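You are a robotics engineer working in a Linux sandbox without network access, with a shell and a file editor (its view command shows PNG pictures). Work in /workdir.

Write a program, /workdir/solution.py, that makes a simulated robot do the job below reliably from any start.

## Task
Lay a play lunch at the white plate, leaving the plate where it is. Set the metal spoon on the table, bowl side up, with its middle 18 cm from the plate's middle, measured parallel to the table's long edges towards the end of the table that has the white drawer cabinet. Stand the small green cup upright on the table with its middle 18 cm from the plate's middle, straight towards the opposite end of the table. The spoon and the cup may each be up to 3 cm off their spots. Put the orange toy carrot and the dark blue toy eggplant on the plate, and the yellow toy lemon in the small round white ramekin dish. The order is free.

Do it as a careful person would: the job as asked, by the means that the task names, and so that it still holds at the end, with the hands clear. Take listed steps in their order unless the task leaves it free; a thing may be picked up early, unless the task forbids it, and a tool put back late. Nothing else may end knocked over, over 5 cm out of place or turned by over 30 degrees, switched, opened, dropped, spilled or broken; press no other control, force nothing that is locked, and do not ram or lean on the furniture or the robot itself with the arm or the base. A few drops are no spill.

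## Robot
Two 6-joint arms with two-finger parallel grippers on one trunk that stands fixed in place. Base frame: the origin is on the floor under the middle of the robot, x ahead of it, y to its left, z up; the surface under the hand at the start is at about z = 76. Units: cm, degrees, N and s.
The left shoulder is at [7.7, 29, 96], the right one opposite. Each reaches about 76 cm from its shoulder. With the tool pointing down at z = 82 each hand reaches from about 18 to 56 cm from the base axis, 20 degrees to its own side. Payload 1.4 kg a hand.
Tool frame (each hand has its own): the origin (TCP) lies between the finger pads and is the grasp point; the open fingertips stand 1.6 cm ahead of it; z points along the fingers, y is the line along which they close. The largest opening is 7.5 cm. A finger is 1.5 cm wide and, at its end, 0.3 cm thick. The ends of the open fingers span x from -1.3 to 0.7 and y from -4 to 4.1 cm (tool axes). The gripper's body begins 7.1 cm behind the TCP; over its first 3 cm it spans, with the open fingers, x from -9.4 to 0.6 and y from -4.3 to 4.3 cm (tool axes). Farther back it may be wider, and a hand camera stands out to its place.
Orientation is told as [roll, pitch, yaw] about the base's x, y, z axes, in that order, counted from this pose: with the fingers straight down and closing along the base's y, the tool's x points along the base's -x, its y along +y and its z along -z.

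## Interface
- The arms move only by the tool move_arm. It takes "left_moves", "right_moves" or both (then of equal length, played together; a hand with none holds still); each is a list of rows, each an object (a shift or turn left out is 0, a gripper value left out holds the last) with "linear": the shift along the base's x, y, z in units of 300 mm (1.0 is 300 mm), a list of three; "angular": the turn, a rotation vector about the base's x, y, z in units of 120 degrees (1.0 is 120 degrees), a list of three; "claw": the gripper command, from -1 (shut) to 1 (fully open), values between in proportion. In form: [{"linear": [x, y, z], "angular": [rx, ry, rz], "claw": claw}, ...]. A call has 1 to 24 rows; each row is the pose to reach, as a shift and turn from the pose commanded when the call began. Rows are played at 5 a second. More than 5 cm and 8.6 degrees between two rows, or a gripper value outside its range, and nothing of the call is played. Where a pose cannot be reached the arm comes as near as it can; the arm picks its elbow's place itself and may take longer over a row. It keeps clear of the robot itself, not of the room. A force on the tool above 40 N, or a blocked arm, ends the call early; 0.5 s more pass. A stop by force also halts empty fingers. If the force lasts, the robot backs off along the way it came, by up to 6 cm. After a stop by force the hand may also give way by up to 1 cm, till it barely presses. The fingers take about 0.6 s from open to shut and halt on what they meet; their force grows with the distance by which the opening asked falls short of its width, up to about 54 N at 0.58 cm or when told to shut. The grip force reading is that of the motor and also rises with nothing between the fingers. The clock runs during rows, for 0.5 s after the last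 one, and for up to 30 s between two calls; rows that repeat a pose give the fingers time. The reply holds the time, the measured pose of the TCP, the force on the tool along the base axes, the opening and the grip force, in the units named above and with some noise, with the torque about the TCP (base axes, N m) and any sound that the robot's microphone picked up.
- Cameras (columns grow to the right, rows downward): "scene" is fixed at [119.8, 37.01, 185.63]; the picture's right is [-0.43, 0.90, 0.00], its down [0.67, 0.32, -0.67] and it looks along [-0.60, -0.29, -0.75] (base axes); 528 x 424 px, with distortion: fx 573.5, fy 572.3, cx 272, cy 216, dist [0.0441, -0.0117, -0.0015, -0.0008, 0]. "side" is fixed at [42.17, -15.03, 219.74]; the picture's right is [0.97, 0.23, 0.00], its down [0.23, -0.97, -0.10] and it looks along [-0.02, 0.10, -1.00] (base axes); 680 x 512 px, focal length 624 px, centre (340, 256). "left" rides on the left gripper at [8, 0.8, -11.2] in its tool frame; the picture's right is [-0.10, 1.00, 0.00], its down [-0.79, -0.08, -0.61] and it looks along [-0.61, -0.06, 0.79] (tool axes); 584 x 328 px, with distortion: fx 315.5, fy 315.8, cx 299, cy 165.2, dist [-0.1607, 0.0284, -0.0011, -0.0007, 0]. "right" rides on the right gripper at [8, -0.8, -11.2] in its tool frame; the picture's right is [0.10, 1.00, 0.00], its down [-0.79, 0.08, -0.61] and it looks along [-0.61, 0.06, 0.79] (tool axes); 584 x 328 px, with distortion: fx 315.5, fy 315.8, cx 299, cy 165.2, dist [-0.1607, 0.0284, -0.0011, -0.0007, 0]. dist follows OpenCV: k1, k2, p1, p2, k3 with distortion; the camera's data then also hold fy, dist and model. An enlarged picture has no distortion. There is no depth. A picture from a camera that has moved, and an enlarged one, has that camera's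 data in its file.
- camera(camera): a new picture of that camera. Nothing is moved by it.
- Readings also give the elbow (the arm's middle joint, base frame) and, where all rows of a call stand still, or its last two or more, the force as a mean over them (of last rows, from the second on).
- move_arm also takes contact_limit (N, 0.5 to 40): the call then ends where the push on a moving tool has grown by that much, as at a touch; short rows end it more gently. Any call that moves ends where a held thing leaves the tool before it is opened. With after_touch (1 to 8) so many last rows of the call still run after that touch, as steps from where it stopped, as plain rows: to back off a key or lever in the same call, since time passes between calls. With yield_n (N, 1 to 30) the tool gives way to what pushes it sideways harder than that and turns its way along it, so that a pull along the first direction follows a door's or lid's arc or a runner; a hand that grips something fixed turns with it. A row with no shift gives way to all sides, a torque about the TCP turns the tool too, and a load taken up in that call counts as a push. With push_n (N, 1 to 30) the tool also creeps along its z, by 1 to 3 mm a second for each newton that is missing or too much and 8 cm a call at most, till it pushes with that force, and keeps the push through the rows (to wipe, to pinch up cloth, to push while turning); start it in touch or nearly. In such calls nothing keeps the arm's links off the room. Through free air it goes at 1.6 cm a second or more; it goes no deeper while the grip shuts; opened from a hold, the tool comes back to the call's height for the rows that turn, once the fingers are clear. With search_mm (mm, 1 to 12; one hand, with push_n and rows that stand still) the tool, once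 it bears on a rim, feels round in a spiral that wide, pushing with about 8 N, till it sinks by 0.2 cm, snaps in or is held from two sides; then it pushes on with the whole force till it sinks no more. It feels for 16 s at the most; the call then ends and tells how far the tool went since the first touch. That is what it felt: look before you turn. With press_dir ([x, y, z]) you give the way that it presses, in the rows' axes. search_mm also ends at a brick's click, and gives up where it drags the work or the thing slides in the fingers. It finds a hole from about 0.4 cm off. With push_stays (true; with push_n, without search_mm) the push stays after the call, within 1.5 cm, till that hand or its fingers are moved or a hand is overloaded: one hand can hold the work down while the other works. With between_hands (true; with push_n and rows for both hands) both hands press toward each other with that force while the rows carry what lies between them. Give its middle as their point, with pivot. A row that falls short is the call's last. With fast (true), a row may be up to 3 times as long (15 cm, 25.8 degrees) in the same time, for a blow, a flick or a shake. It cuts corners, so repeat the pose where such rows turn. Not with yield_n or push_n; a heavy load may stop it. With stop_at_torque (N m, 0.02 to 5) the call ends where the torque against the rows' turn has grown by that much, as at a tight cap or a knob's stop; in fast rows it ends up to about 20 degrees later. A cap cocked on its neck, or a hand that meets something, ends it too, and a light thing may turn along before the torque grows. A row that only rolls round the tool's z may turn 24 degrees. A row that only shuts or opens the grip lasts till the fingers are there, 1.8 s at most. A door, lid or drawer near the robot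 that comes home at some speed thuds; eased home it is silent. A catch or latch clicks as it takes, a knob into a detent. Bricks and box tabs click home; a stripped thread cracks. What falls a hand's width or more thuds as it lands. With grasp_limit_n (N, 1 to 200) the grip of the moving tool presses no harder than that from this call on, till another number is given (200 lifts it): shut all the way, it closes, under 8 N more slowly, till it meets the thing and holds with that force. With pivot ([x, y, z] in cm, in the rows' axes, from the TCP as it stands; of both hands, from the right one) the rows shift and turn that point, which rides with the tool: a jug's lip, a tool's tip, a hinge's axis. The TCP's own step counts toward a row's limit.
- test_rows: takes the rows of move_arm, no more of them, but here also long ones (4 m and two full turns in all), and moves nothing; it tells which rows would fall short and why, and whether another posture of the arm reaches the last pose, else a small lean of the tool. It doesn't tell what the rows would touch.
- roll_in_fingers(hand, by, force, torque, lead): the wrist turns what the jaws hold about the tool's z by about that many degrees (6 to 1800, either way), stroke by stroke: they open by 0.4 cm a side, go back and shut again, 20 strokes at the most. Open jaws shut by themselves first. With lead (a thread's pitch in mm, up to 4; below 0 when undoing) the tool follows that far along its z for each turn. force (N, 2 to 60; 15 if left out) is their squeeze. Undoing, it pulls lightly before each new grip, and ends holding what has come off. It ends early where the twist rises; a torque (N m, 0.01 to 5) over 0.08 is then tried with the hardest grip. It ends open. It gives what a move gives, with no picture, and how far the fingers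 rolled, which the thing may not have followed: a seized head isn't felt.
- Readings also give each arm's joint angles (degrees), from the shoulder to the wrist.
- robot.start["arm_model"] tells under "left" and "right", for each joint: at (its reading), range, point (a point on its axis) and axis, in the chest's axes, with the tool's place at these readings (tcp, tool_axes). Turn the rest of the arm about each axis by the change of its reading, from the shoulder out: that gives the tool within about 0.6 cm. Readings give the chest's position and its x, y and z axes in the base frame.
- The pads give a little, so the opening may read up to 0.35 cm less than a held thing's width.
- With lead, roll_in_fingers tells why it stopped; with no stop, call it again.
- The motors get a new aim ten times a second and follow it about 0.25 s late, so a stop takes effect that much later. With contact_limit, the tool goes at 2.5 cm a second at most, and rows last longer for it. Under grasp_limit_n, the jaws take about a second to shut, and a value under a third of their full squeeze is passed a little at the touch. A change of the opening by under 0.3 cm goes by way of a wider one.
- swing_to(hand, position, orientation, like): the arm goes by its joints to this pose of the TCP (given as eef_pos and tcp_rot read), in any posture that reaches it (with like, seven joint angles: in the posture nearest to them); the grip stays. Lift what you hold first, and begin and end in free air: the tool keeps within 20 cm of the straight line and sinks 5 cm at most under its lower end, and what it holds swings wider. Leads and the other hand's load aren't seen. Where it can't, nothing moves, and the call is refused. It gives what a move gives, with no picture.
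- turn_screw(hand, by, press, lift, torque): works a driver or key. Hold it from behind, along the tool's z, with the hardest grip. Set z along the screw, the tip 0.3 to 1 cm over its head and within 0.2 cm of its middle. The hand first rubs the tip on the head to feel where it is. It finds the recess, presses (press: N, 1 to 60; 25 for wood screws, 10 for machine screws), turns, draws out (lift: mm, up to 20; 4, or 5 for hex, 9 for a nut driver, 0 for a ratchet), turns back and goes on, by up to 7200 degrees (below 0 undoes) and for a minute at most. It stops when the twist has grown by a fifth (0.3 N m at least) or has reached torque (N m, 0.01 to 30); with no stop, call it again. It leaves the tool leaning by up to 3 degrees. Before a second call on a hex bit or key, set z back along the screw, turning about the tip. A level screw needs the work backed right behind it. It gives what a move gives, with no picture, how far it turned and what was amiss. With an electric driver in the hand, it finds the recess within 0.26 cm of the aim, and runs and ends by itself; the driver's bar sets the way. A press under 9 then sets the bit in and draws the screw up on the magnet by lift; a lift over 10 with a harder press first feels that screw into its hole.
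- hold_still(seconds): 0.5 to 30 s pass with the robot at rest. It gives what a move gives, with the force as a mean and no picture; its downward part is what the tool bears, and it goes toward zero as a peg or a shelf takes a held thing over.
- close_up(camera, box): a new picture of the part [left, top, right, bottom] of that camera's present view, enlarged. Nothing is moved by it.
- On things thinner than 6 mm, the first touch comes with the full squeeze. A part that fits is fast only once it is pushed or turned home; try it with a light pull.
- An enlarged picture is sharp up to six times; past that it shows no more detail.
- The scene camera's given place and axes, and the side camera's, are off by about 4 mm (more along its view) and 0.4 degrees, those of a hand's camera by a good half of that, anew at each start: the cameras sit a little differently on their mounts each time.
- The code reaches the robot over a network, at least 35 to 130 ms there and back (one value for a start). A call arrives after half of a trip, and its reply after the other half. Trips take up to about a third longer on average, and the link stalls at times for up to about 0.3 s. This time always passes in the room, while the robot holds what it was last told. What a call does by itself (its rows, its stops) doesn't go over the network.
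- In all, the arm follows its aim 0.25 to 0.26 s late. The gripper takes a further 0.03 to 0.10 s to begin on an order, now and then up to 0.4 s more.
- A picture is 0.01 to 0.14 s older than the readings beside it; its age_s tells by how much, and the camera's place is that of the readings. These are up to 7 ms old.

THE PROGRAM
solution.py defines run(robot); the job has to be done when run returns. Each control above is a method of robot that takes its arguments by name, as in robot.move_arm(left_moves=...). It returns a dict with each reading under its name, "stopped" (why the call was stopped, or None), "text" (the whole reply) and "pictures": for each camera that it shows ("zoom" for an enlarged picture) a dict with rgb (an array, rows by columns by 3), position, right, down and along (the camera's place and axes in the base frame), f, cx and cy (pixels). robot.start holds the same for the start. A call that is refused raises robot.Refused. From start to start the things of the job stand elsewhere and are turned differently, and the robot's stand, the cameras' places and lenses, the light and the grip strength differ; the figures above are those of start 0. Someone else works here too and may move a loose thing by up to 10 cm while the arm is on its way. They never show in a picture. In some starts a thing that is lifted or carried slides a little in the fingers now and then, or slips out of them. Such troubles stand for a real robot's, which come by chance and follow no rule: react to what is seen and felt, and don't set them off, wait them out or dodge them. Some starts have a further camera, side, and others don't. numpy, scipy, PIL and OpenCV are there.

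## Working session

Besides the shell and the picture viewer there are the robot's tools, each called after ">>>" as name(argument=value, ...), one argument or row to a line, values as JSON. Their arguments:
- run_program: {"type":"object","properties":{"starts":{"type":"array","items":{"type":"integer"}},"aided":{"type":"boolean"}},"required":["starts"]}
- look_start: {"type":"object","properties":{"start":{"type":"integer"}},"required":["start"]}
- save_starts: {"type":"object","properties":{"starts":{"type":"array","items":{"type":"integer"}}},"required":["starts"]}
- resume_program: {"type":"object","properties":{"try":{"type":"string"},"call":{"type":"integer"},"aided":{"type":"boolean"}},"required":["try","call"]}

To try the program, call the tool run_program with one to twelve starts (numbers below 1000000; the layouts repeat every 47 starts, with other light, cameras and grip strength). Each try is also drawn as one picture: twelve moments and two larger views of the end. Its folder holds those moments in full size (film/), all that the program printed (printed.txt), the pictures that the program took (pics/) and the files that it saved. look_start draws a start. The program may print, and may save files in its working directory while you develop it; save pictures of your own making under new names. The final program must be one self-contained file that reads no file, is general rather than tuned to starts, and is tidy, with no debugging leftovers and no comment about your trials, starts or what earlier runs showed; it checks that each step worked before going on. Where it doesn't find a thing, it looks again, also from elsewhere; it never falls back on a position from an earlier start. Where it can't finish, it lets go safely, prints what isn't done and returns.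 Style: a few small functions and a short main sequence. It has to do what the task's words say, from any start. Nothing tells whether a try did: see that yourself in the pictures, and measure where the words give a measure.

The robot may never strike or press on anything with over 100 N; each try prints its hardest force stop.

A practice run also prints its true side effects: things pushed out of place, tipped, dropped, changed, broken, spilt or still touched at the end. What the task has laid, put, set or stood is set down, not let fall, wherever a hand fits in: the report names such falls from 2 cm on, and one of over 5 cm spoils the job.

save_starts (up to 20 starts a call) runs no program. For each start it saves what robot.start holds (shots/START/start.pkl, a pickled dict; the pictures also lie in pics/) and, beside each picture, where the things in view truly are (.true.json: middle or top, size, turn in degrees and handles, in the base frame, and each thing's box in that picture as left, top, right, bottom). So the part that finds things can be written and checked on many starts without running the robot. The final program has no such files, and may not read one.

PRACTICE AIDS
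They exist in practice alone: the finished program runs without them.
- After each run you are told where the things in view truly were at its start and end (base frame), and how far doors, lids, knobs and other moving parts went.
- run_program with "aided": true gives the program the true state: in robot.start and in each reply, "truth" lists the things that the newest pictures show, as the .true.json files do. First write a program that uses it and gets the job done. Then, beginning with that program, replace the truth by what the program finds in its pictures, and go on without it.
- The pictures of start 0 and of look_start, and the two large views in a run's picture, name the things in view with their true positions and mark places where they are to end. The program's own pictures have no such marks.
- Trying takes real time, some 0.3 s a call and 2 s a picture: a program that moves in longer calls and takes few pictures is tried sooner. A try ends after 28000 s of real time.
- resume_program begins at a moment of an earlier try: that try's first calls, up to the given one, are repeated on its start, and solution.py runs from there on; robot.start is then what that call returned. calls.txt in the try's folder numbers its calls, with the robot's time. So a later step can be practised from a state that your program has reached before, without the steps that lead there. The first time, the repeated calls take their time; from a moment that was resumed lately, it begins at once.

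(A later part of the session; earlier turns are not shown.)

```bash
cd /workdir/dev; ls; ls src; wc -l src/*; cat src/f_plan.py
```

```text
base.py
build.sh
chk.py
cl.py
colstat.py
common.py
cs2.py
d1.png
ds.py
ed.py
ev.py
exp1.py
exp2.py
exp3.py
exp4.py
exp5.py
fake.py
final.sh
fitm.py
fm2.py
fr.py
hv.py
hv2.py
kin.py
lg.py
links.txt
mc.py
mc2.py
mc3.py
mkds.py
mv.py
o0.txt
o1.txt
rb.py
reg.py
reg2.py
reg_004_start0.pkl
reg_004_start13.pkl
reg_004_start6.pkl
reg_far_start13.pkl
rel.py
rp.py
s1.png
s2.png
sc.py
seg.py
sh.py
sheet.py
sl.py
sp.py
src
src_021
st.py
t.png
t2.png
t3.png
t58.py
t58b.py
t61.py
t68.py
tb.py
tc.py
tile.py
tl.py
tl2.py
tp.py
ts.py
tt.py
tv.py
tv2.py
tv3.py
vf.py
zv.py
a_geom.py
b_arm.py
c_vision.py
d_table.py
e_scene.py
f_plan.py
g_act.py
z_debug.py
  142 src/a_geom.py
  157 src/b_arm.py
  217 src/c_vision.py
  106 src/d_table.py
  197 src/e_scene.py
  199 src/f_plan.py
  261 src/g_act.py
   34 src/z_debug.py
 1313 total


# ---------------------------------------------------------------- planning

# x, z: where the pads take the thing; width: its width there; gap: how much wider the fingers
# open to let go; height: how far above the table it is let go; slack: how far from its goal it may be put.
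Grip = namedtuple("Grip", "x z width gap height slack")
GRIPS = {"carrot": Grip(1.7, 1.6, 3.9, 1.2, 0.65, 6), "eggplant": Grip(1.2, 1.3, 3.0, 1.2, 0.65, 6),
         "lemon": Grip(0, 2.6, 5.1, 0.6, 1.5, 0), "cup": Grip(0, 3.9, 6.0, 1.5, 0, 1.2),
         "spoon": Grip(-1.5, 1.0, 0.8, 1.6, 0, 1.2)}
# In the tool frame: the middle of the pads, and the line along which the hand's camera last sees a thing.
PAD = np.array([-0.3, 0, 0.6])
SIGHTLINE = np.linspace(PAD, (8, 0, -15.5), 12)
TILTS = (-20, -10, 0, 10, 20, 30, 38, 44, 50, 55, 60)
STANDOFF, HOPELESS = 7.5, 100.0
# The tool takes a thing at its pose @ stance @ hold. places: where it may be put, if not at its goal.
Plan = namedtuple("Plan", "arm stance hold opening places")
Places = namedtuple("Places", "poses costs in_dish")


class Relief:
    """The heights of all that a hand must keep clear of, apart from one thing."""
    CELL, CORNER, SIZE = 0.25, np.array([-50, -120]), (680, 960)

    def __init__(self, scene, without=None):
        blocks = list(scene.beam) + [rings("z", (0, 14, 6)) + arm.base for arm in scene.arms.values()]
        blocks += [placed(pose, part) for kind, pose in scene.things.items()
                   if kind not in DISHES + (without,) for part in SHAPES[kind].parts]
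        tops = np.zeros(self.SIZE, np.float32)
        tops[self.cells(scene.table.clutter)] = TABLE_Z + 4
        for block in blocks:
            outline = cv2.convexHull(np.stack(self.cells(block)[::-1], 1).astype(np.int32))
            tops = np.maximum(tops, cv2.fillConvexPoly(np.zeros_like(tops), outline, block[:, 2].max()))
        self.taken = grown((tops > 0).astype(np.uint8), 2)
        heights = np.maximum(tops, scene.level(np.stack(np.indices(self.SIZE), -1) * self.CELL + self.CORNER))
        self.widened = {cells: cv2.dilate(heights, cv2.getStructuringElement(cv2.MORPH_ELLIPSE, (2 * cells + 1,) * 2))
                        for cells in (0, 2, 4, 10)}

    def cells(self, points):
        index = np.round((points[..., :2] - self.CORNER) / self.CELL).astype(int)
        return tuple(np.clip(index[..., i], 0, self.SIZE[i] - 1) for i in (0, 1))

    def covers_something(self, poses, points):
        """Whether, at each pose, any of the points lies over something other than table and dishes."""
        return self.taken[self.cells(placed(poses, points))].any(-1)

    def lift(self, poses, points, margin=0.0):
        """How far points must rise at each pose to clear all that lies within margin of them."""
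        points = placed(poses, points)
        return (self.widened[round(margin / self.CELL)][self.cells(points)] - points[..., 2]).max(-1)


def hand_points(opening):
    return np.vstack(gripper_parts(opening) + [HAND_CAMERA])


def thing_points(kind):
    """Points that stand for a thing: its parts' corners, and a line from end to end of each."""
    corners = [part[::3] if len(part) > 36 else part for part in solid(kind)]
    lines = [np.linspace(part[part[:, 0].argmin()], part[part[:, 0].argmax()], int(np.ptp(part[:, 0]) / 0.7))
             for part in corners]
    return np.vstack(corners + lines)


def awkwardness(scene, arm, tools):
    """The cost of tool poses: joints near their ends, a stretched or leaning arm, a wrist off the table."""
    joints = arm.inverse(tools)
    room = np.minimum(joints - arm.low, arm.high - joints)
    wrist = (tools @ (0, 0, -20, 1))[..., :3]
    astray = np.minimum(-scene.table.margin(wrist) - 3, length(wrist[..., :2] - arm.base[:2]) - 28) > 0
    return (3 * np.exp(-room / 9).sum(-1) + 3 * np.exp(-room[..., 2] / 18) + ((joints[..., 4] - 90) / 30) ** 2
            + (joints[..., 5] / 150) ** 2 + 6 * astray + HOPELESS * (room.min(-1) < 3))


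def holds(kind):
    """Tool poses in the thing's frame for taking it, with their costs."""
    grip = GRIPS[kind]
    side, tilt = np.array(list(product((0, 180) if kind in VEGETABLES + ("spoon",) else (0,), TILTS))).T
    tools = shift(grip.x, 0, grip.z) @ turn("z", side) @ turn("y", 180 - tilt) @ shift(*-PAD)
    lowest = placed(tools, gripper_parts(0)[0])[..., 2].min(-1)
    return shift(z=np.maximum((0.1 if kind == "spoon" else 0.3) - lowest, 0)) @ tools, ((tilt - 15) / 35) ** 2


def stances(kind):
    """The turns that leave a thing's shape as it is."""
    return turn("z", np.arange(0, 360, {"cup": 15, "lemon": 180}.get(kind, 360)))


def openings(kind):
    """How wide the fingers may stand on the way in, each with its cost."""
    return {min(GRIPS[kind].width + spare, FULL_OPENING): cost for spare, cost in ((1.5, 4), (2.8, 0))}


def pick_costs(scene, relief, arm, tools, opening):
    """The cost of reaching in to these tool poses: an awkward arm, a crowded way, a blocked view."""
    backs = tools[..., None, :, :] @ shift(z=-np.linspace(0, STANDOFF, 4))
    crowded = [relief.lift(backs, hand_points(opening), margin).max(-1) > 0.1 for margin in (0, 0.5, 1)]
    return (awkwardness(scene, arm, backs).max(-1) + np.tensordot((HOPELESS, 5, 1.5), crowded, 1)
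            + 2 * np.maximum(relief.lift(tools, HAND_CAMERA, 1) + 1, 0) + 5 * (relief.lift(tools, SIGHTLINE) > -0.3))


def extent(kind, poses, middle):
    """How far a thing at these poses reaches from a pose's middle."""
    return length(placed(poses, thing_points(kind))[..., :2] - middle[:2, 3]).max(-1)


def resting_places(relief, kind, poses, costs, height=0.0):
    """A thing at these poses, level and, if it is long, leaning a little; each raised till it rests."""
    pitches = np.array([0, -6, 6, -12, 12] if kind in VEGETABLES else [0, -5, 5] if kind == "spoon" else [0])
    leaning = turn("y", pitches)
    leaning = shift(z=height - placed(leaning, thing_points(kind))[..., 2].min(-1)) @ leaning
    poses = (poses[:, None] @ leaning).reshape(-1, 4, 4)
    costs = (costs[:, None] + abs(pitches) / 5 + 4 * abs(leaning[:, 2, 3] - height)).ravel()
    rest, with_room = (np.maximum(relief.lift(poses, thing_points(kind), margin), 0) for margin in (0, 1))
    unfit = (rest > (0.8 if height else 0.05)) | relief.covers_something(poses, thing_points(kind))
    costs = costs + 4 * rest + np.minimum(with_room - rest, 3) + HOPELESS * unfit
    return Places(shift(z=rest) @ poses, costs, height > 0)


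def goal_places(scene, relief, kind):
    """The places where a thing would lie as asked."""
    grip, goal = GRIPS[kind], scene.goal(kind)
    steps = np.linspace(-grip.slack, grip.slack, 9 if kind in VEGETABLES else 5 if grip.slack else 1)
    x, y, yaw = np.array([row for row in product(steps, steps, range(0, 360, 10))
                          if np.hypot(*row[:2]) <= grip.slack]).T
    poses = goal @ turn("z", yaw) @ shift(x, y)
    if kind in VEGETABLES:
        # Each leaves half of the plate to the other.
        costs = 0.8 * (abs(y) - 3) ** 2 + 0.15 * x ** 2 + HOPELESS * (extent(kind, poses, goal) > 10.2)
    else:
        costs = 3 * (x ** 2 + y ** 2)
    if kind == "spoon":
        costs = costs + 3 * (poses[:, :3, 0] @ scene.table.along) ** 2
    return resting_places(relief, kind, poses, costs, grip.height)


def free_poses(scene, relief, kind):
    """Poses on the bare table about halfway between a thing and its goal."""
    middle, steps = (scene.things[kind] + scene.goal(kind))[:3, 3] / 2, range(-24, 25, 6)
    x, y, yaw = np.array(list(product(steps, steps, range(0, 360, 30)))).T
    poses = shift(middle[0] + x, middle[1] + y, TABLE_Z) @ turn("z", yaw)
    return poses[(scene.table.margin(poses[:, :3, 3]) > 8) & (relief.lift(poses, thing_points(kind), 2.5) < 0.05)]


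def put_options(scene, relief, arm, kind, hold, places, near=None):
    """The best tool poses for setting a thing down that is held so, with their costs."""
    tools = places.poses @ hold
    costs = places.costs + awkwardness(scene, arm, tools)
    if near is not None:
        distance, angle = changes(near, tools)
        costs = costs + 0.3 * length(distance[:, :2]) + length(angle) / 15
    best = np.argsort(costs)[:700]
    tools, costs, hand = tools[best], costs[best], hand_points(GRIPS[kind].width + GRIPS[kind].gap)
    # How much higher it must be let go for the hand to be clear, and to be so with room to spare.
    clear, with_room = (np.maximum(relief.lift(tools, hand, margin) + 0.1 * places.in_dish, 0) for margin in (0, 0.5))
    clear = np.maximum(clear, relief.lift(tools, HAND_CAMERA, 1) + 0.4)
    too_high = clear > (1.2 if places.in_dish else 0.3)
    return shift(z=clear) @ tools, costs + 4 * clear + np.clip(with_room - clear, 0, 2) + HOPELESS * too_high


def plans(scene, kind):
    """Ways to bring a thing to its goal, straight or by way of a spot in between; best first."""
    relief = Relief(scene, kind)
    goal, options = goal_places(scene, relief, kind), []
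    for arm, (hold, cost) in product(scene.arms.values(), list(zip(*holds(kind)))):
        put = put_options(scene, relief, arm, kind, hold, goal)[1].min()
        for opening, extra in openings(kind).items():
            picks = cost + extra + pick_costs(scene, relief, arm, scene.things[kind] @ stances(kind) @ hold, opening)
            options.append((picks.min(), put, Plan(arm, stances(kind)[picks.argmin()], hold, opening, None)))
    ranked = [(pick + put, plan) for pick, put, plan in options] + relay_plans(scene, relief, kind, options)
    return [(cost, plan) for cost, plan in sorted(ranked, key=lambda option: option[0]) if cost < HOPELESS]


def relay_plans(scene, relief, kind, options):
    """Plans that lay a thing where it is easily taken again, from (pick cost, put cost, plan) options."""
    poses = free_poses(scene, relief, kind)
    if not len(poses):
        return []
    onward = np.min([min(put, 40) + pick_costs(scene, relief, plan.arm, poses @ plan.hold, plan.opening)
                     for _, put, plan in sorted(options, key=lambda option: option[1])[:8]], 0)
    places = resting_places(relief, kind, poses, onward + 15)
    return [(pick + put_options(scene, relief, plan.arm, kind, plan.hold, places)[1].min(),
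             plan._replace(places=places)) for pick, _, plan in sorted(options, key=lambda option: option[0])[:6]]


def route(relief, arm, start, end, points, clearance):
    """Joint angles from start to end that keep the points clear: round tall things rather than over them."""
    tools, part = arm.forward(np.linspace(start, end, 40)), np.linspace(0, 1, 40)
    tools[:, 2, 3] = np.linspace(*tools[[0, -1], 2, 3], len(tools))
    bulges = np.array(list(product((0, -5, 5, -10, 10), repeat=2)))
    tools = shift(*bulges.T[..., None] * np.sin(np.pi * part)) @ tools
    near_end = np.minimum(apart(tools, tools[:, :1]), apart(tools, tools[:, -1:])) < 3
    lifts = np.where(near_end, relief.lift(tools, points, 1), relief.lift(tools, points, 2.5))
    lifts = np.clip(lifts + clearance, 0, 15)
    tools[..., 2, 3] = np.max((tools[..., 2, 3] + lifts)[:, None] - apart(tools[:, :, None], tools[:, None]), -1)
    joints = arm.inverse(tools)
    strain = np.maximum(np.maximum(arm.low + 3 - joints, joints - arm.high + 3), 0).max((1, 2))
    best = np.argmin(lifts.max(1) + 2 * lifts.mean(1) + 0.25 * length(bulges) + 2 * strain)
    return np.vstack([np.clip(joints[best], arm.low, arm.high - 2), end])
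```

```bash
cd /workdir/dev; cat src/g_act.py; cat rp.py; cat build.sh final.sh
```

```text
# ---------------------------------------------------------------- handling

def choose(scene, kinds):
    """The next thing to move and the plan for it: the given order, unless a later thing is much easier.

    With each setback a thing has had, one more of its best plans loses its lead.
    """
    options = []
    for rank, kind in enumerate(kinds):
        options += [(cost + 5 * rank + 3 * scene.setbacks[kind] + 3 * (place < scene.setbacks[kind]), kind, plan)
                    for place, (cost, plan) in enumerate(plans(scene, kind))]
        if options and min(cost for cost, _, _ in options) < 5 * rank + 8:
            break
    for _, kind, plan in sorted(options, key=lambda option: option[0]):
        if rehearse(scene, kind, plan):
            return kind, plan
    return None, None


def grasp_pose(scene, kind, plan):
    return scene.things[kind] @ plan.stance @ plan.hold


def put_pose(scene, kind, plan, near=None):
    relief = Relief(scene, kind)
    places = plan.places or goal_places(scene, relief, kind)
    tools, costs = put_options(scene, relief, plan.arm, kind, plan.hold, places, near)
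    if costs.min() > HOPELESS:
        raise Setback(f"there is no way to set the {kind} down")
    return tools[costs.argmin()]


def rehearse(scene, kind, plan):
    """Whether the robot's own check passes the whole of a plan."""
    grasp, put, up = grasp_pose(scene, kind, plan), put_pose(scene, kind, plan), shift(z=5)
    poses = np.array([grasp @ shift(z=-STANDOFF), grasp, up @ grasp, up @ put, put])
    return plan.arm.can_follow(np.vstack([plan.arm.joints, plan.arm.inverse(poses)]))


def travel(relief, arm, end, load=(), clearance=5.0, pace=4.0):
    """Go to these joint angles, keeping the hand and its load clear."""
    points = np.vstack([hand_points(arm.opening or arm.width), *load])
    arm.follow(route(relief, arm, arm.goal + arm.offset, end, points, clearance), pace)


def rise(arm, height):
    arm.go_straight(shift(z=height) @ arm.pose, pace=1.5)


def holding(arm, kind):
    return arm.opening == 0 and 0.5 * GRIPS[kind].width - 0.15 < arm.width < 1.15 * GRIPS[kind].width + 0.5


def check_hold(arm, kind):
    if not holding(arm, kind):
        raise Setback(f"the {kind} is not in the fingers")


def pick(scene, kind, plan):
    """Close in on a thing, looking twice on the way; grip it and lift it."""
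    arm = plan.arm
    arm.opening = plan.opening
    travel(Relief(scene), arm, arm.inverse(grasp_pose(scene, kind, plan) @ shift(z=-STANDOFF)), clearance=3)
    for back in (4.2, 1):
        pose = scene.sight(scene.view(arm.name), kind)
        if pose is None:
            scene.expect(kind, scene.things[kind], REFUTED)
            raise Setback(f"the {kind} is not where it was")
        arm.reach(pose @ plan.stance @ plan.hold @ shift(z=-back), pace=1.2)
    arm.reach(pose @ plan.stance @ plan.hold, pace=0.25)
    note("reach", kind=kind, error=(arm.pose - pose @ plan.stance @ plan.hold)[:3, 3].round(2))
    if arm.shortfall > 0.7:
        raise Setback(f"the fingers are blocked on the way to the {kind}")
    arm.grip(0)
    note("grip", kind=kind, width=arm.width, tool=arm.pose, short=arm.shortfall)
    check_hold(arm, kind)
    rise(arm, 2)
    note("lifted", kind=kind, view=scene.view(arm.name) and None, dz=round((arm.pose - grasp_pose(scene, kind, plan))[2, 3], 2))
    check_hold(arm, kind)


def hover(scene, kind, plan, target):
    """Carry the held thing, low over the table, to just above a tool pose."""
    relief, load = Relief(scene, kind), placed(np.linalg.inv(plan.hold), thing_points(kind))
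    above = shift(z=max(relief.lift(target, load, 2.5), 0) + 1.4) @ target
    travel(relief, plan.arm, plan.arm.inverse(above), [load], clearance=1.8, pace=3)
    plan.arm.settle(0.4)
    check_hold(plan.arm, kind)


def check_dish(scene, kind, plan):
    """Follow the dish that a thing is bound for, in case it has been moved."""
    arm, dish = plan.arm, "ramekin" if kind == "lemon" else "plate"
    note("carried", kind=kind, view=scene.view(arm.name) and None, width=arm.width)
    if dish == "ramekin":
        view = scene.view(arm.name)
        view.hide(SHAPES[kind].parts, arm.pose @ np.linalg.inv(plan.hold), 8)
        if (pose := scene.sight(view, dish)) is not None:
            scene.expect(dish, pose, KNOWN)
            return
    if any(scene.view(camera).bare_share(dish, scene.things[dish]) > 0.12 for camera in scene.fixed):
        note("bare")
        scene.expect(dish, scene.things[dish], REFUTED)
        if not any(scene.look(camera, [dish]) for camera in scene.fixed):
            raise Setback(f"the {dish} is not where it was")


def carry(scene, kind, plan):
    """Bring the held thing above its place; gives the tool pose for setting it down."""
    target = put_pose(scene, kind, plan)
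    for _ in range(3):
        hover(scene, kind, plan, target)
        check_dish(scene, kind, plan)
        previous, target = target, put_pose(scene, kind, plan, near=target)
        if apart(previous, target) < 1.5 and length(changes(previous, target)[1]) < 15:
            return target
    raise Setback(f"the place for the {kind} keeps changing")


def let_go(arm, gap):
    """Open the fingers. Wedged in a dish they would lift it, so then take hold again and let go higher up."""
    for tries_left in (2, 1, 0):
        arm.grip(arm.width + gap)
        if arm.width > arm.opening - 0.15 or not tries_left:
            return
        arm.grip(0)
        arm.reach(shift(z=0.6) @ arm.pose, pace=0.35)


def set_down(scene, kind, plan, target):
    """Line up over a tool pose, sink slowly to it and let go."""
    arm = plan.arm
    arm.reach(shift(z=max(arm.pose[2, 3] - target[2, 3] - 0.4, 0)) @ target, pace=0.8)
    arm.reach(target, pace=0.35)
    scene.expect(kind, arm.pose @ np.linalg.inv(plan.hold), KNOWN)
    note("put", kind=kind, pose=scene.things[kind], target=target, tool=arm.pose, short=arm.shortfall)
    let_go(arm, GRIPS[kind].gap)


def withdraw(scene, arm):
    """Let go of whatever is in the fingers, lift the hand clear and park it."""
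    for _ in range(3):
        with suppress(Setback):
            if arm.opening == 0:
                arm.grip(arm.width + 1)
            rise(arm, 6)
            travel(Relief(scene), arm, arm.posture(*PARKED))
            return
    raise Setback(f"the {arm.name} arm cannot draw back")


def move_thing(scene, kind, plan):
    """Move one thing. After a setback, what is still held goes back to where it came from."""
    try:
        pick(scene, kind, plan)
        set_down(scene, kind, plan, carry(scene, kind, plan))
    except Setback as setback:
        print("Setback:", setback)
        note("setback", text=str(setback)[:90])
        scene.setbacks[kind] += 1
        if holding(plan.arm, kind):
            with suppress(Setback):
                hover(scene, kind, plan, grasp_pose(scene, kind, plan))
                set_down(scene, kind, plan, grasp_pose(scene, kind, plan))
    withdraw(scene, plan.arm)


# ---------------------------------------------------------------- the job

def tour(arm, postures):
    """Take the hand through these postures, pausing at each, and park it."""
    try:
        for posture in postures:
            with suppress(Setback):
                arm.follow([posture])
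            yield arm.name
    finally:
        arm.follow([arm.posture(*PARKED)])


def sweep(scene):
    """Both hands look about in turn; gives a camera's name at each stop."""
    for arm in scene.arms.values():
        styles = SWEEP + (ASIDE,) * int(scene.over_table(arm, arm.posture(*ASIDE)))
        yield from tour(arm, [arm.posture(*style) for style in styles])


def take_stock(scene):
    """Look until no place is in doubt; gives what was seen.

    The fixed cameras look first, and again at each stop of the sweep, where the arm hides other things.
    """
    seen, doubtful = set(), DISHES + LOOSE
    with closing(sweep(scene)) as hands:
        for camera in chain(scene.fixed, chain.from_iterable((hand, *scene.fixed) for hand in hands)):
            seen |= {kind for _, kind, _ in scene.look(camera, doubtful)}
            doubtful = [kind for kind in doubtful if not scene.certain(kind)]
            note("look", things=dict(scene.things), found=[k for k in DISHES + LOOSE if k not in doubtful], camera=camera, votes={k: [x[:2] for x in v] for k, v in scene.votes.items()})
            if not doubtful:
                break
    scene.close_votes()
    scene.table.forget_clutter_at(scene.things)
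    return seen


def find_table(scene, views):
    """Lay out the table and find its cabinet's end, for which the dishes must be known."""
    scene.table = Table(views)
    if not set(DISHES) <= set(scene.things):
        take_stock(scene)
    scene.table.find_cabinet([scene.things[dish] for dish in DISHES if dish in scene.things])


def survey(scene):
    """Find the things and the table, and calibrate cameras and arms on them."""
    for arm in scene.arms.values():
        arm.opening = 0.4
        arm.follow([arm.posture(*PARKED)])
    fixed_views, hand_views = [scene.view(camera) for camera in scene.fixed], []
    scene.table = Table(fixed_views)
    sightings = [sighting for camera in scene.fixed for sighting in scene.look(camera, DISHES + LOOSE)]
    for arm in scene.arms.values():
        hand_views += map(scene.view, tour(arm, scene.viewpoints(arm)))
    scene.calibrate(sightings, hand_views)
    scene.close_votes()
    views = [scene.corrected(view) for view in fixed_views] + hand_views
    find_table(scene, views)
    if scene.table.along is None:
        find_table(scene, views + [scene.view(camera) for camera in sweep(scene)])
    note('things1', things=dict(scene.things), arms={n:(a.base,a.offset,a.camera) for n,a in scene.arms.items()}, errors=dict(scene.errors), table=dict(vars(scene.table), white=None), beam=scene.beam)


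def in_place(scene, kind):
    """Whether a thing lies as asked, with a margin for the errors of seeing."""
    pose, goal = scene.things[kind], scene.goal(kind)
    if goal is None:
        return False
    if kind in VEGETABLES:
        return extent(kind, pose, goal) < 10.8
    if kind == "lemon":
        return apart(pose, goal) < 2.8
    return apart(pose, goal) < 2.2 and scene.level(placed(pose, thing_points(kind))).max() == TABLE_Z


def run(robot):
    scene, undone = Scene(robot), LOOSE
    try:
        survey(scene)
        for turns_left in reversed(range(MOST_TURNS)):
            seen = take_stock(scene)
            undone = [kind for kind in LOOSE if not (kind in seen and in_place(scene, kind))]
            kind, plan = choose(scene, [kind for kind in undone if kind in seen and scene.goal(kind) is not None])
            if plan is None or not turns_left:
                break
            note("plan", kind=kind, arm=plan.arm.name, hold=plan.hold, relay=plan.places is not None)
            move_thing(scene, kind, plan)
    except (Setback, robot.Refused) as trouble:
        print("Cannot go on:", trouble)
    print("Not done: " + ", ".join(undone) if undone else "The lunch is laid.")
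# rebuild a Scene (after calibration) from a log
from lg import *
exec(source(*'abcdef'))
def draw(v,rgb,kind,pose,hidden=None):
    im=rgb.copy()
    if hidden is not None: im[hidden>0]=(im[hidden>0]*0.5+(0,0,100)).astype(np.uint8)
    cv2.drawContours(im,[c[:,None] for c in contours(v.masks[kind])],-1,(255,0,255),1)
    if pose is not None: cv2.drawContours(im,[c[:,None] for c in contours(v.cover(SHAPES[kind].parts,pose))],-1,(0,255,255),1)
    return im
def rebuild(L,upto=None):
    r=R();r.start=L[0][2];sc=Scene(r)
    for i,(n,kw,rep) in enumerate(L[:upto]):
        if n=='move_arm':
            for a in sc.arms.values(): a.take(rep)
        if kw.get('tag')=='things1':
            for h,(b,o,c) in kw['arms'].items(): a=sc.arms[h];a.base,a.offset,a.camera=b,o,c;a.low,a.high=a.low+np.maximum(o,0),a.high+np.minimum(o,0)
            sc.errors=kw['errors'];sc.table=Table.__new__(Table);vars(sc.table).update(kw['table'])
        if 'things' in kw: sc.things=dict(kw['things'])
        if kw.get('tag')=='look' and sc.table is not None: sc.table.forget_clutter_at(sc.things)
    return sc
def view_at(sc,L,i):
    n,kw,rep=L[i];p=list(rep['pictures'].values())[0]
    v=sc.corrected(View(kw['camera'],p,sc.arms.get(kw['camera'])))
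    return v,cv2.undistort(p['rgb'],v.lens,np.array(p.get('dist',np.zeros(5)),float))
#!/bin/bash
cd /workdir/dev; cat src/[a-z]_*.py > ../solution.py; python3 -m py_compile ../solution.py && wc -l ../solution.py
#!/bin/bash
cd /workdir/dev; cat src/[a-y]_*.py | grep -v '^ *note(' > ../solution.py; python3 -m py_compile ../solution.py && wc -l ../solution.py
```

```bash
cd /workdir/dev; cat src/a_geom.py src/b_arm.py; cat lg.py; ls ../ | head -50; ls ../tries 2>/dev/null | tail -20
```

```text
"""Lay a play lunch: spoon and cup beside the plate, carrot and eggplant on it, lemon in the ramekin.

Things are found by fitting their outlines in the pictures. The same sightings calibrate the
cameras and the arms' joint readings against each other. Each thing is then picked and set
down along a planned path, and the table is looked over again until nothing is left to do.
Units are cm and degrees. A pose is a 4 x 4 matrix in the base frame.
"""
from collections import Counter, defaultdict, namedtuple
from contextlib import closing, suppress
from itertools import accumulate, chain, product

import cv2
import numpy as np
from scipy.optimize import least_squares
from scipy.spatial.transform import Rotation

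TABLE_Z = 76.0
SETTING_GAP = 18.0
MOST_TURNS = 20
HANDS = ("left", "right")
DISHES, VEGETABLES = ("plate", "ramekin"), ("carrot", "eggplant")
LOOSE = VEGETABLES + ("lemon", "cup", "spoon")


class Setback(Exception):
    """A step did not work out; the table has to be looked over again."""


# ---------------------------------------------------------------- geometry

def shift(x=0.0, y=0.0, z=0.0):
    offset = np.stack(np.broadcast_arrays(x, y, z), -1)
    pose = np.tile(np.eye(4), offset.shape[:-1] + (1, 1))
    pose[..., :3, 3] = offset
    return pose


def turn(axis, degrees):
    i, j = {"x": (1, 2), "y": (2, 0), "z": (0, 1)}[axis]
    angle = np.radians(degrees)
    pose = np.tile(np.eye(4), np.shape(angle) + (1, 1))
    pose[..., i, i] = pose[..., j, j] = np.cos(angle)
    pose[..., j, i], pose[..., i, j] = np.sin(angle), -np.sin(angle)
    return pose


def nudge(step):
    """The pose for a shift (step[:3]) and a rotation vector (step[3:])."""
    pose = np.eye(4)
    pose[:3, :3] = cv2.Rodrigues(np.radians(step[3:]))[0]
    pose[:3, 3] = step[:3]
    return pose


def placed(pose, points):
    """Points given in a pose's frame, in the base frame."""
    return points @ np.swapaxes(pose[..., :3, :3], -1, -2) + pose[..., None, :3, 3]


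def length(vectors):
    return np.linalg.norm(vectors, axis=-1)


def apart(a, b):
    """Distance between two poses, measured along the table."""
    return length(a[..., :2, 3] - b[..., :2, 3])


def changes(a, b):
    """Shift and rotation vector from pose a to pose b, in the base frame."""
    rotation = Rotation.from_matrix(b[..., :3, :3] @ np.swapaxes(a[..., :3, :3], -1, -2))
    return b[..., :3, 3] - a[..., :3, 3], rotation.as_rotvec(degrees=True)


def unwrapped(previous, rotation):
    """Of the two rotation vectors for one turn, the one that carries on from the previous vector."""
    long_way = rotation * (1 - 360 / max(length(rotation), 1))
    return min(rotation, long_way, key=lambda vector: length(vector - previous))


def resampled(rows, progress, count):
    """So many rows, evenly spaced in progress."""
    even = np.linspace(0, progress[-1], count)
    return np.stack([np.interp(even, progress, column) for column in rows.T], 1)


def camera_pose(picture):
    columns = [picture[key] for key in ("right", "down", "along", "position")]
    return np.vstack([np.column_stack(columns), (0, 0, 0, 1)])


def rings(axis, *rows):
    """Points on circles (x, z, radius) round the given axis; their hull is one convex part."""
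    angle = np.linspace(0, 2 * np.pi, 36, endpoint=False)
    circle = np.stack([np.cos(angle), np.sin(angle), 0 * angle], 1)
    circle = circle[:, ::-1] if axis == "x" else circle
    return np.vstack([circle * radius + (x, 0, z) for x, z, radius in rows])


def mirrored(*rows):
    """Points (x, y, z) together with their mirror images at -y."""
    return np.array([(x, side * y, z) for x, y, z in rows for side in (-1, 1)])


def box(xs, half_width, zs):
    return mirrored(*product(xs, [half_width], zs))


# A thing's frame has its origin on the surface under its middle, x along it and z up.
# parts: convex parts of its outline; core: (x, z, radius) where it looks thickest.
Shape = namedtuple("Shape", "parts core round")
SHAPES = {
    "plate": Shape([rings("z", (0, 1.9, 9.9))], (0, 1.9, 8.5), True),
    "ramekin": Shape([rings("z", (0, 4.45, 4.5))], (0, 4.45, 3.9), True),
    "cup": Shape([rings("z", (0, 0, 2.1), (0, 5.6, 3), (0, 6, 3))], (0, 4, 2.8), True),
    "lemon": Shape([rings("x", *[(side * x, 2.55, radius) for side in (-1, 1) for x, radius in
                                 ((0.4, 2.53), (1.2, 2.33), (2, 1.9), (2.6, 1.35), (3.5, 0.3))])],
                   (0, 2.55, 2.5), False),
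    "carrot": Shape([rings("x", (-5.6, 0.4, 0.3), (0, 1.66, 1.66), (2, 2, 2),
                           (2.9, 2.15, 1.8), (5.6, 2.7, 0.85))], (1.6, 1.95, 1.95), False),
    "eggplant": Shape([rings("x", (-4.5, 1.1, 0.42), (-2.5, 1.25, 1.14), (2.6, 1.55, 1.5),
                             (3.6, 1.6, 1.35), (4.2, 1.65, 0.92), (4.5, 1.65, 0.4))],
                      (2.3, 1.55, 1.55), False),
    "spoon": Shape([rings("z", (4.6, 1.45, 1.3), (5.3, 1.4, 1.72), (6.1, 1.3, 1.95),
                          (6.9, 1.2, 1.82), (7.6, 1.15, 1.55), (8.3, 1.1, 1.1)),
                    mirrored((3.4, 0.3, 1.6), (2.2, 0.28, 1.8), (1, 0.28, 1.5), (-2.6, 0.42, 0.9)),
                    mirrored((-2.6, 0.42, 0.95), (-2.6, 0.42, 0.7), (-6, 0.53, 0.15), (-6, 0.53, 0.35)),
                    mirrored((-6, 0.53, 0.35), (-7.2, 0.55, 0.05), (-9, 0.55, 0.3), (-9.45, 0.2, 0.45))],
                   (6.1, 1.3, 1.6), False),
}


def gripper_parts(opening):
    """Both fingers and the gripper's body, as convex parts in the tool frame."""
    z, across = np.array(list(product((1.6, 1.1, 0.6, 0, -0.6, -1.2, -2, -3.4, -5), (0, 0.5, 1)))).T
    x = 0.6 - across * np.interp(z, (-5, -3.4, 1.6), (10, 6.3, 1.5))
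    thickness = np.interp(z, (-5, -1.7, 1.6), (2.7, 1.2, 0.3))
    finger = np.vstack([np.c_[x, opening / 2 + thickness, z], np.c_[x, opening / 2 + 0 * z, z][::2]])
    body = mirrored(*[(x, y, z) for x in (0.6, -4.4, -9.4) for y, z in
                      ((0, -5), (opening / 2 + 2.7, -5), (opening / 2 + 2.7, -7), (4.3, -7), (4.3, -10))])
    return [finger, finger * (1, -1, 1), body]


# ---------------------------------------------------------------- arms

UPPER_ARM, FOREARM, FOREARM_BEND, WRIST, SHOULDER_OUT = 26.4, 25.22, 13.76, 7.4, 2.0
TOOL = np.array([4.39, 0.0, 16.63])
JOINTS = [0, 1, 3, 4, 5, 6]  # the third of the seven readings is a fixed joint
LEAST_BEND = 10
FRICTION, FRICTION_PER_CM = np.array([0.15, 0, 0, 0.25, 0.25, 0.2]), np.array([0, 0.013, 0.011, 0, 0, 0])
FULL_OPENING, GRIP_FORCE, ROWS_PER_CALL = 7.5, 35, 22
HAND_CAMERA = box((7.4, 10.3), 2.3, (-10.8, -13.8))
LINKS = ([box((-4, 5.5), 4.5, (-10, 4))], [box((-3.5, 3.5), 3.8, (-28, 4))], [box((-7, 3), 3.8, (-27, 3))],
         [box((-3.5, 3.5), 4, (-9, 4))], [box((-14, 0), 3.5, (-19, -10)), box((0, 8), 1, (-13, -10)), HAND_CAMERA])


class Arm:
    """One arm. Joint angles are true ones, that is readings plus the calibrated offsets."""

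    def __init__(self, robot, name):
        model = robot.start["arm_model"][name]
        self.robot, self.name, self.sign = robot, name, 1 if name == "left" else -1
        self.base = np.array(robot.start["chest position"]) + np.array(model["point"][0]) * (1, 1, 0)
        self.low, self.high = np.array(model["range"])[JOINTS].T
        self.low[2] = FOREARM_BEND + LEAST_BEND
        self.offset = np.zeros(6)
        self.take(robot.start)
        self.camera = np.linalg.inv(self.pose) @ camera_pose(robot.start["pictures"][name])
        self.opening = FULL_OPENING
        self.aim = self.goal = self.reading

    def take(self, reply):
        """Keep a reply's readings."""
        self.reading = np.array(reply[self.name + "_joint angles"])[JOINTS]
        self.width = reply[self.name + "_grip_width"]

    def correct(self, error):
        """Take over an error vector from the calibration."""
        self.camera = self.camera @ nudge(error[:6])
        self.offset, self.base = self.offset + error[6:12], self.base + error[12:]
        self.low, self.high = self.low + np.maximum(self.offset, 0), self.high + np.minimum(self.offset, 0)

    @property
    def joints(self):
        return self.reading + self.offset

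    @property
    def pose(self):
        return self.forward(self.joints)

    def frames(self, joints):
        """The poses of the base, the upper arm's end, the forearm's end, the wrist and the tool."""
        swing, shoulder, elbow, wrist, tip, roll = np.moveaxis(joints, -1, 0)
        steps = (shift(*self.base) @ turn("z", -self.sign * swing),
                 shift(x=SHOULDER_OUT) @ turn("y", shoulder) @ shift(z=UPPER_ARM),
                 turn("y", elbow - FOREARM_BEND) @ shift(z=FOREARM),
                 turn("y", wrist + FOREARM_BEND) @ shift(z=WRIST),
                 turn("x", self.sign * (90 - tip)) @ turn("z", -self.sign * roll) @ shift(*TOOL))
        return list(accumulate(steps, np.matmul))

    def forward(self, joints):
        return self.frames(joints)[-1]

    def parts(self):
        """The arm's present shape, as convex parts in the base frame."""
        frames = self.frames(self.joints)
        links = [placed(frame, part) for frame, parts in zip(frames, LINKS) for part in parts]
        return links + [placed(frames[-1], part) for part in gripper_parts(self.width)]

    def inverse(self, pose):
        """Joint angles for a tool pose; beyond reach the elbow is at its least bend."""
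        x, y, height = np.moveaxis(pose[..., :3, 3] - pose[..., :3, :3] @ TOOL - self.base, -1, 0)
        swing = np.degrees(np.arctan2(y, x))
        local = turn("z", -swing) @ pose
        pitch = np.arctan2(local[..., 0, 2], local[..., 2, 2]) % (2 * np.pi)
        tip = np.arcsin(np.clip(local[..., 1, 2], -1, 1))
        roll = np.arctan2(local[..., 1, 0], local[..., 1, 1])
        out, up = np.hypot(x, y) - SHOULDER_OUT - WRIST * np.sin(pitch), height - WRIST * np.cos(pitch)
        cosine = (out ** 2 + up ** 2 - UPPER_ARM ** 2 - FOREARM ** 2) / (2 * UPPER_ARM * FOREARM)
        bend = np.arccos(np.clip(cosine, -1, np.cos(np.radians(LEAST_BEND))))
        shoulder = np.arctan2(out, up) - np.arctan2(FOREARM * np.sin(bend), UPPER_ARM + FOREARM * np.cos(bend))
        shoulder, elbow = np.degrees(shoulder), np.degrees(bend) + FOREARM_BEND
        return np.stack([-self.sign * swing, shoulder, elbow, np.degrees(pitch) - shoulder - elbow,
                         90 + self.sign * np.degrees(tip), -self.sign * np.degrees(roll)], -1)

    def posture(self, swing, radius, z, tilt, twist=0):
        """Joint angles that hold the tool so far out from the arm's base; swing counts inward."""
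        return self.inverse(shift(*self.base[:2], z) @ turn("z", -self.sign * swing) @ shift(x=radius)
                            @ turn("z", -self.sign * twist) @ turn("y", 180 - tilt))

    def lead(self, steps):
        """How far the aim must run ahead of each joint to overcome its friction."""
        least = FRICTION + FRICTION_PER_CM * length(self.pose[:2, 3] - self.base[:2])
        return np.sign(steps) * np.clip(np.sign(steps) * (self.aim - self.reading), least, 1.4)

    def follow(self, path, pace=4.0):
        """Move along a list of joint angles at pace cm a row."""
        stops = np.vstack([self.goal, np.array(path) - self.offset])
        fine = resampled(stops, np.arange(len(stops)), 20 * len(stops))
        aims = np.vstack([self.aim, fine[1:] + self.lead(np.diff(fine, axis=0))])
        distance, angle = changes(self.forward(aims[:-1]), self.forward(aims[1:]))
        progress = np.r_[0, np.cumsum(np.maximum(length(distance) / pace, length(angle) / 8) + 1e-9)]
        aims, self.goal = resampled(aims, progress, int(progress[-1]) + 2)[1:], stops[-1]
        for first in range(0, len(aims), ROWS_PER_CALL):
            self.play(aims[first:first + ROWS_PER_CALL])

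    def go_straight(self, pose, pace):
        """Move the tool along a straight line."""
        start = self.forward(self.goal + self.offset)
        distance, angle = changes(start, pose)
        poses = [shift(*start[:3, 3]) @ nudge(part * np.r_[distance, angle]) @ shift(*-start[:3, 3]) @ start
                 for part in np.linspace(0.1, 1, 10)]
        self.follow(np.clip(self.inverse(np.array(poses)), self.low, self.high - 1), pace)

    def reach(self, pose, pace):
        self.go_straight(pose, pace)
        self.settle()

    def settle(self, tolerance=0.2):
        """Soft joints stop short: correct the aim until the readings agree with the goal, or stop pushing."""
        for tries_left in (3, 2, 1, 0):
            if self.shortfall < tolerance:
                return
            error = self.goal - self.reading
            self.play([self.goal + self.lead(error * (abs(error) > 0.12)) if tries_left else self.reading] * 2)

    @property
    def shortfall(self):
        """How far the tool is from where it was sent."""
        return length(changes(self.forward(self.reading), self.forward(self.goal))[0])

    def grip(self, opening):
        self.opening = np.clip(opening, 0, FULL_OPENING)
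        self.play([self.aim] * 2, grasp_limit_n=GRIP_FORCE)

    def rows(self, aims):
        """Joint aims as the rows that the robot takes."""
        shifts, turns = changes(self.forward(self.aim), self.forward(np.array(aims)))
        return {self.name + "_moves": [{"linear": (linear / 30).tolist(), "angular": (angular / 120).tolist(),
                                        "claw": float(2 * self.opening / FULL_OPENING - 1)}
                                       for linear, angular in zip(shifts, accumulate(turns, unwrapped))]}

    def can_follow(self, path):
        progress = np.r_[0, np.cumsum(length(np.diff(path, axis=0)) + 1e-9)]
        aims = resampled(np.array(path), progress, ROWS_PER_CALL) - self.offset
        return "fall short" not in self.robot.test_rows(**self.rows(aims))["text"]

    def play(self, aims, **limits):
        """One call of move_arm; anything but a clean end is a setback."""
        try:
            reply = self.robot.move_arm(**self.rows(aims), **limits)
        except self.robot.Refused as refusal:
            self.goal = self.aim
            raise Setback(f"a move of the {self.name} arm was refused ({refusal})") from refusal
        self.take(reply)
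        self.aim = aims[-1]
        if reply["stopped"] or "out of reach" in reply["text"]:
            self.aim = self.goal = self.reading
            raise Setback(f"the {self.name} arm stopped early ({reply['stopped'] or 'out of reach'})")
import pickle,cv2,numpy as np,glob,sys,time
from tile import tile
NAMES={'spoon':'spoon','cup':'small play cup','carrot':'toy carrot','plate':'side plate','eggplant':'toy eggplant','lemon':'toy lemon','ramekin':'ramekin'}
def readlog(run):
    L=pickle.load(open(f'/workdir/runs/{run}/log.pkl','rb'))
    for n,kw,r in L:
        for p in r.get('pictures',{}).values(): p['rgb']=cv2.imdecode(p['rgb'],1)
    return L
def source(*parts): return ''.join(open(f).read() for f in sorted(glob.glob('/workdir/dev/src/[a-y]_*.py')) if not parts or f.split('/')[-1][0] in parts)
class R:
    class Refused(Exception): pass
def yaw(p): return np.degrees(np.arctan2(p[1,0],p[0,0]))
__pycache__
dev
pics
runs
shots
solution.py
start0
```

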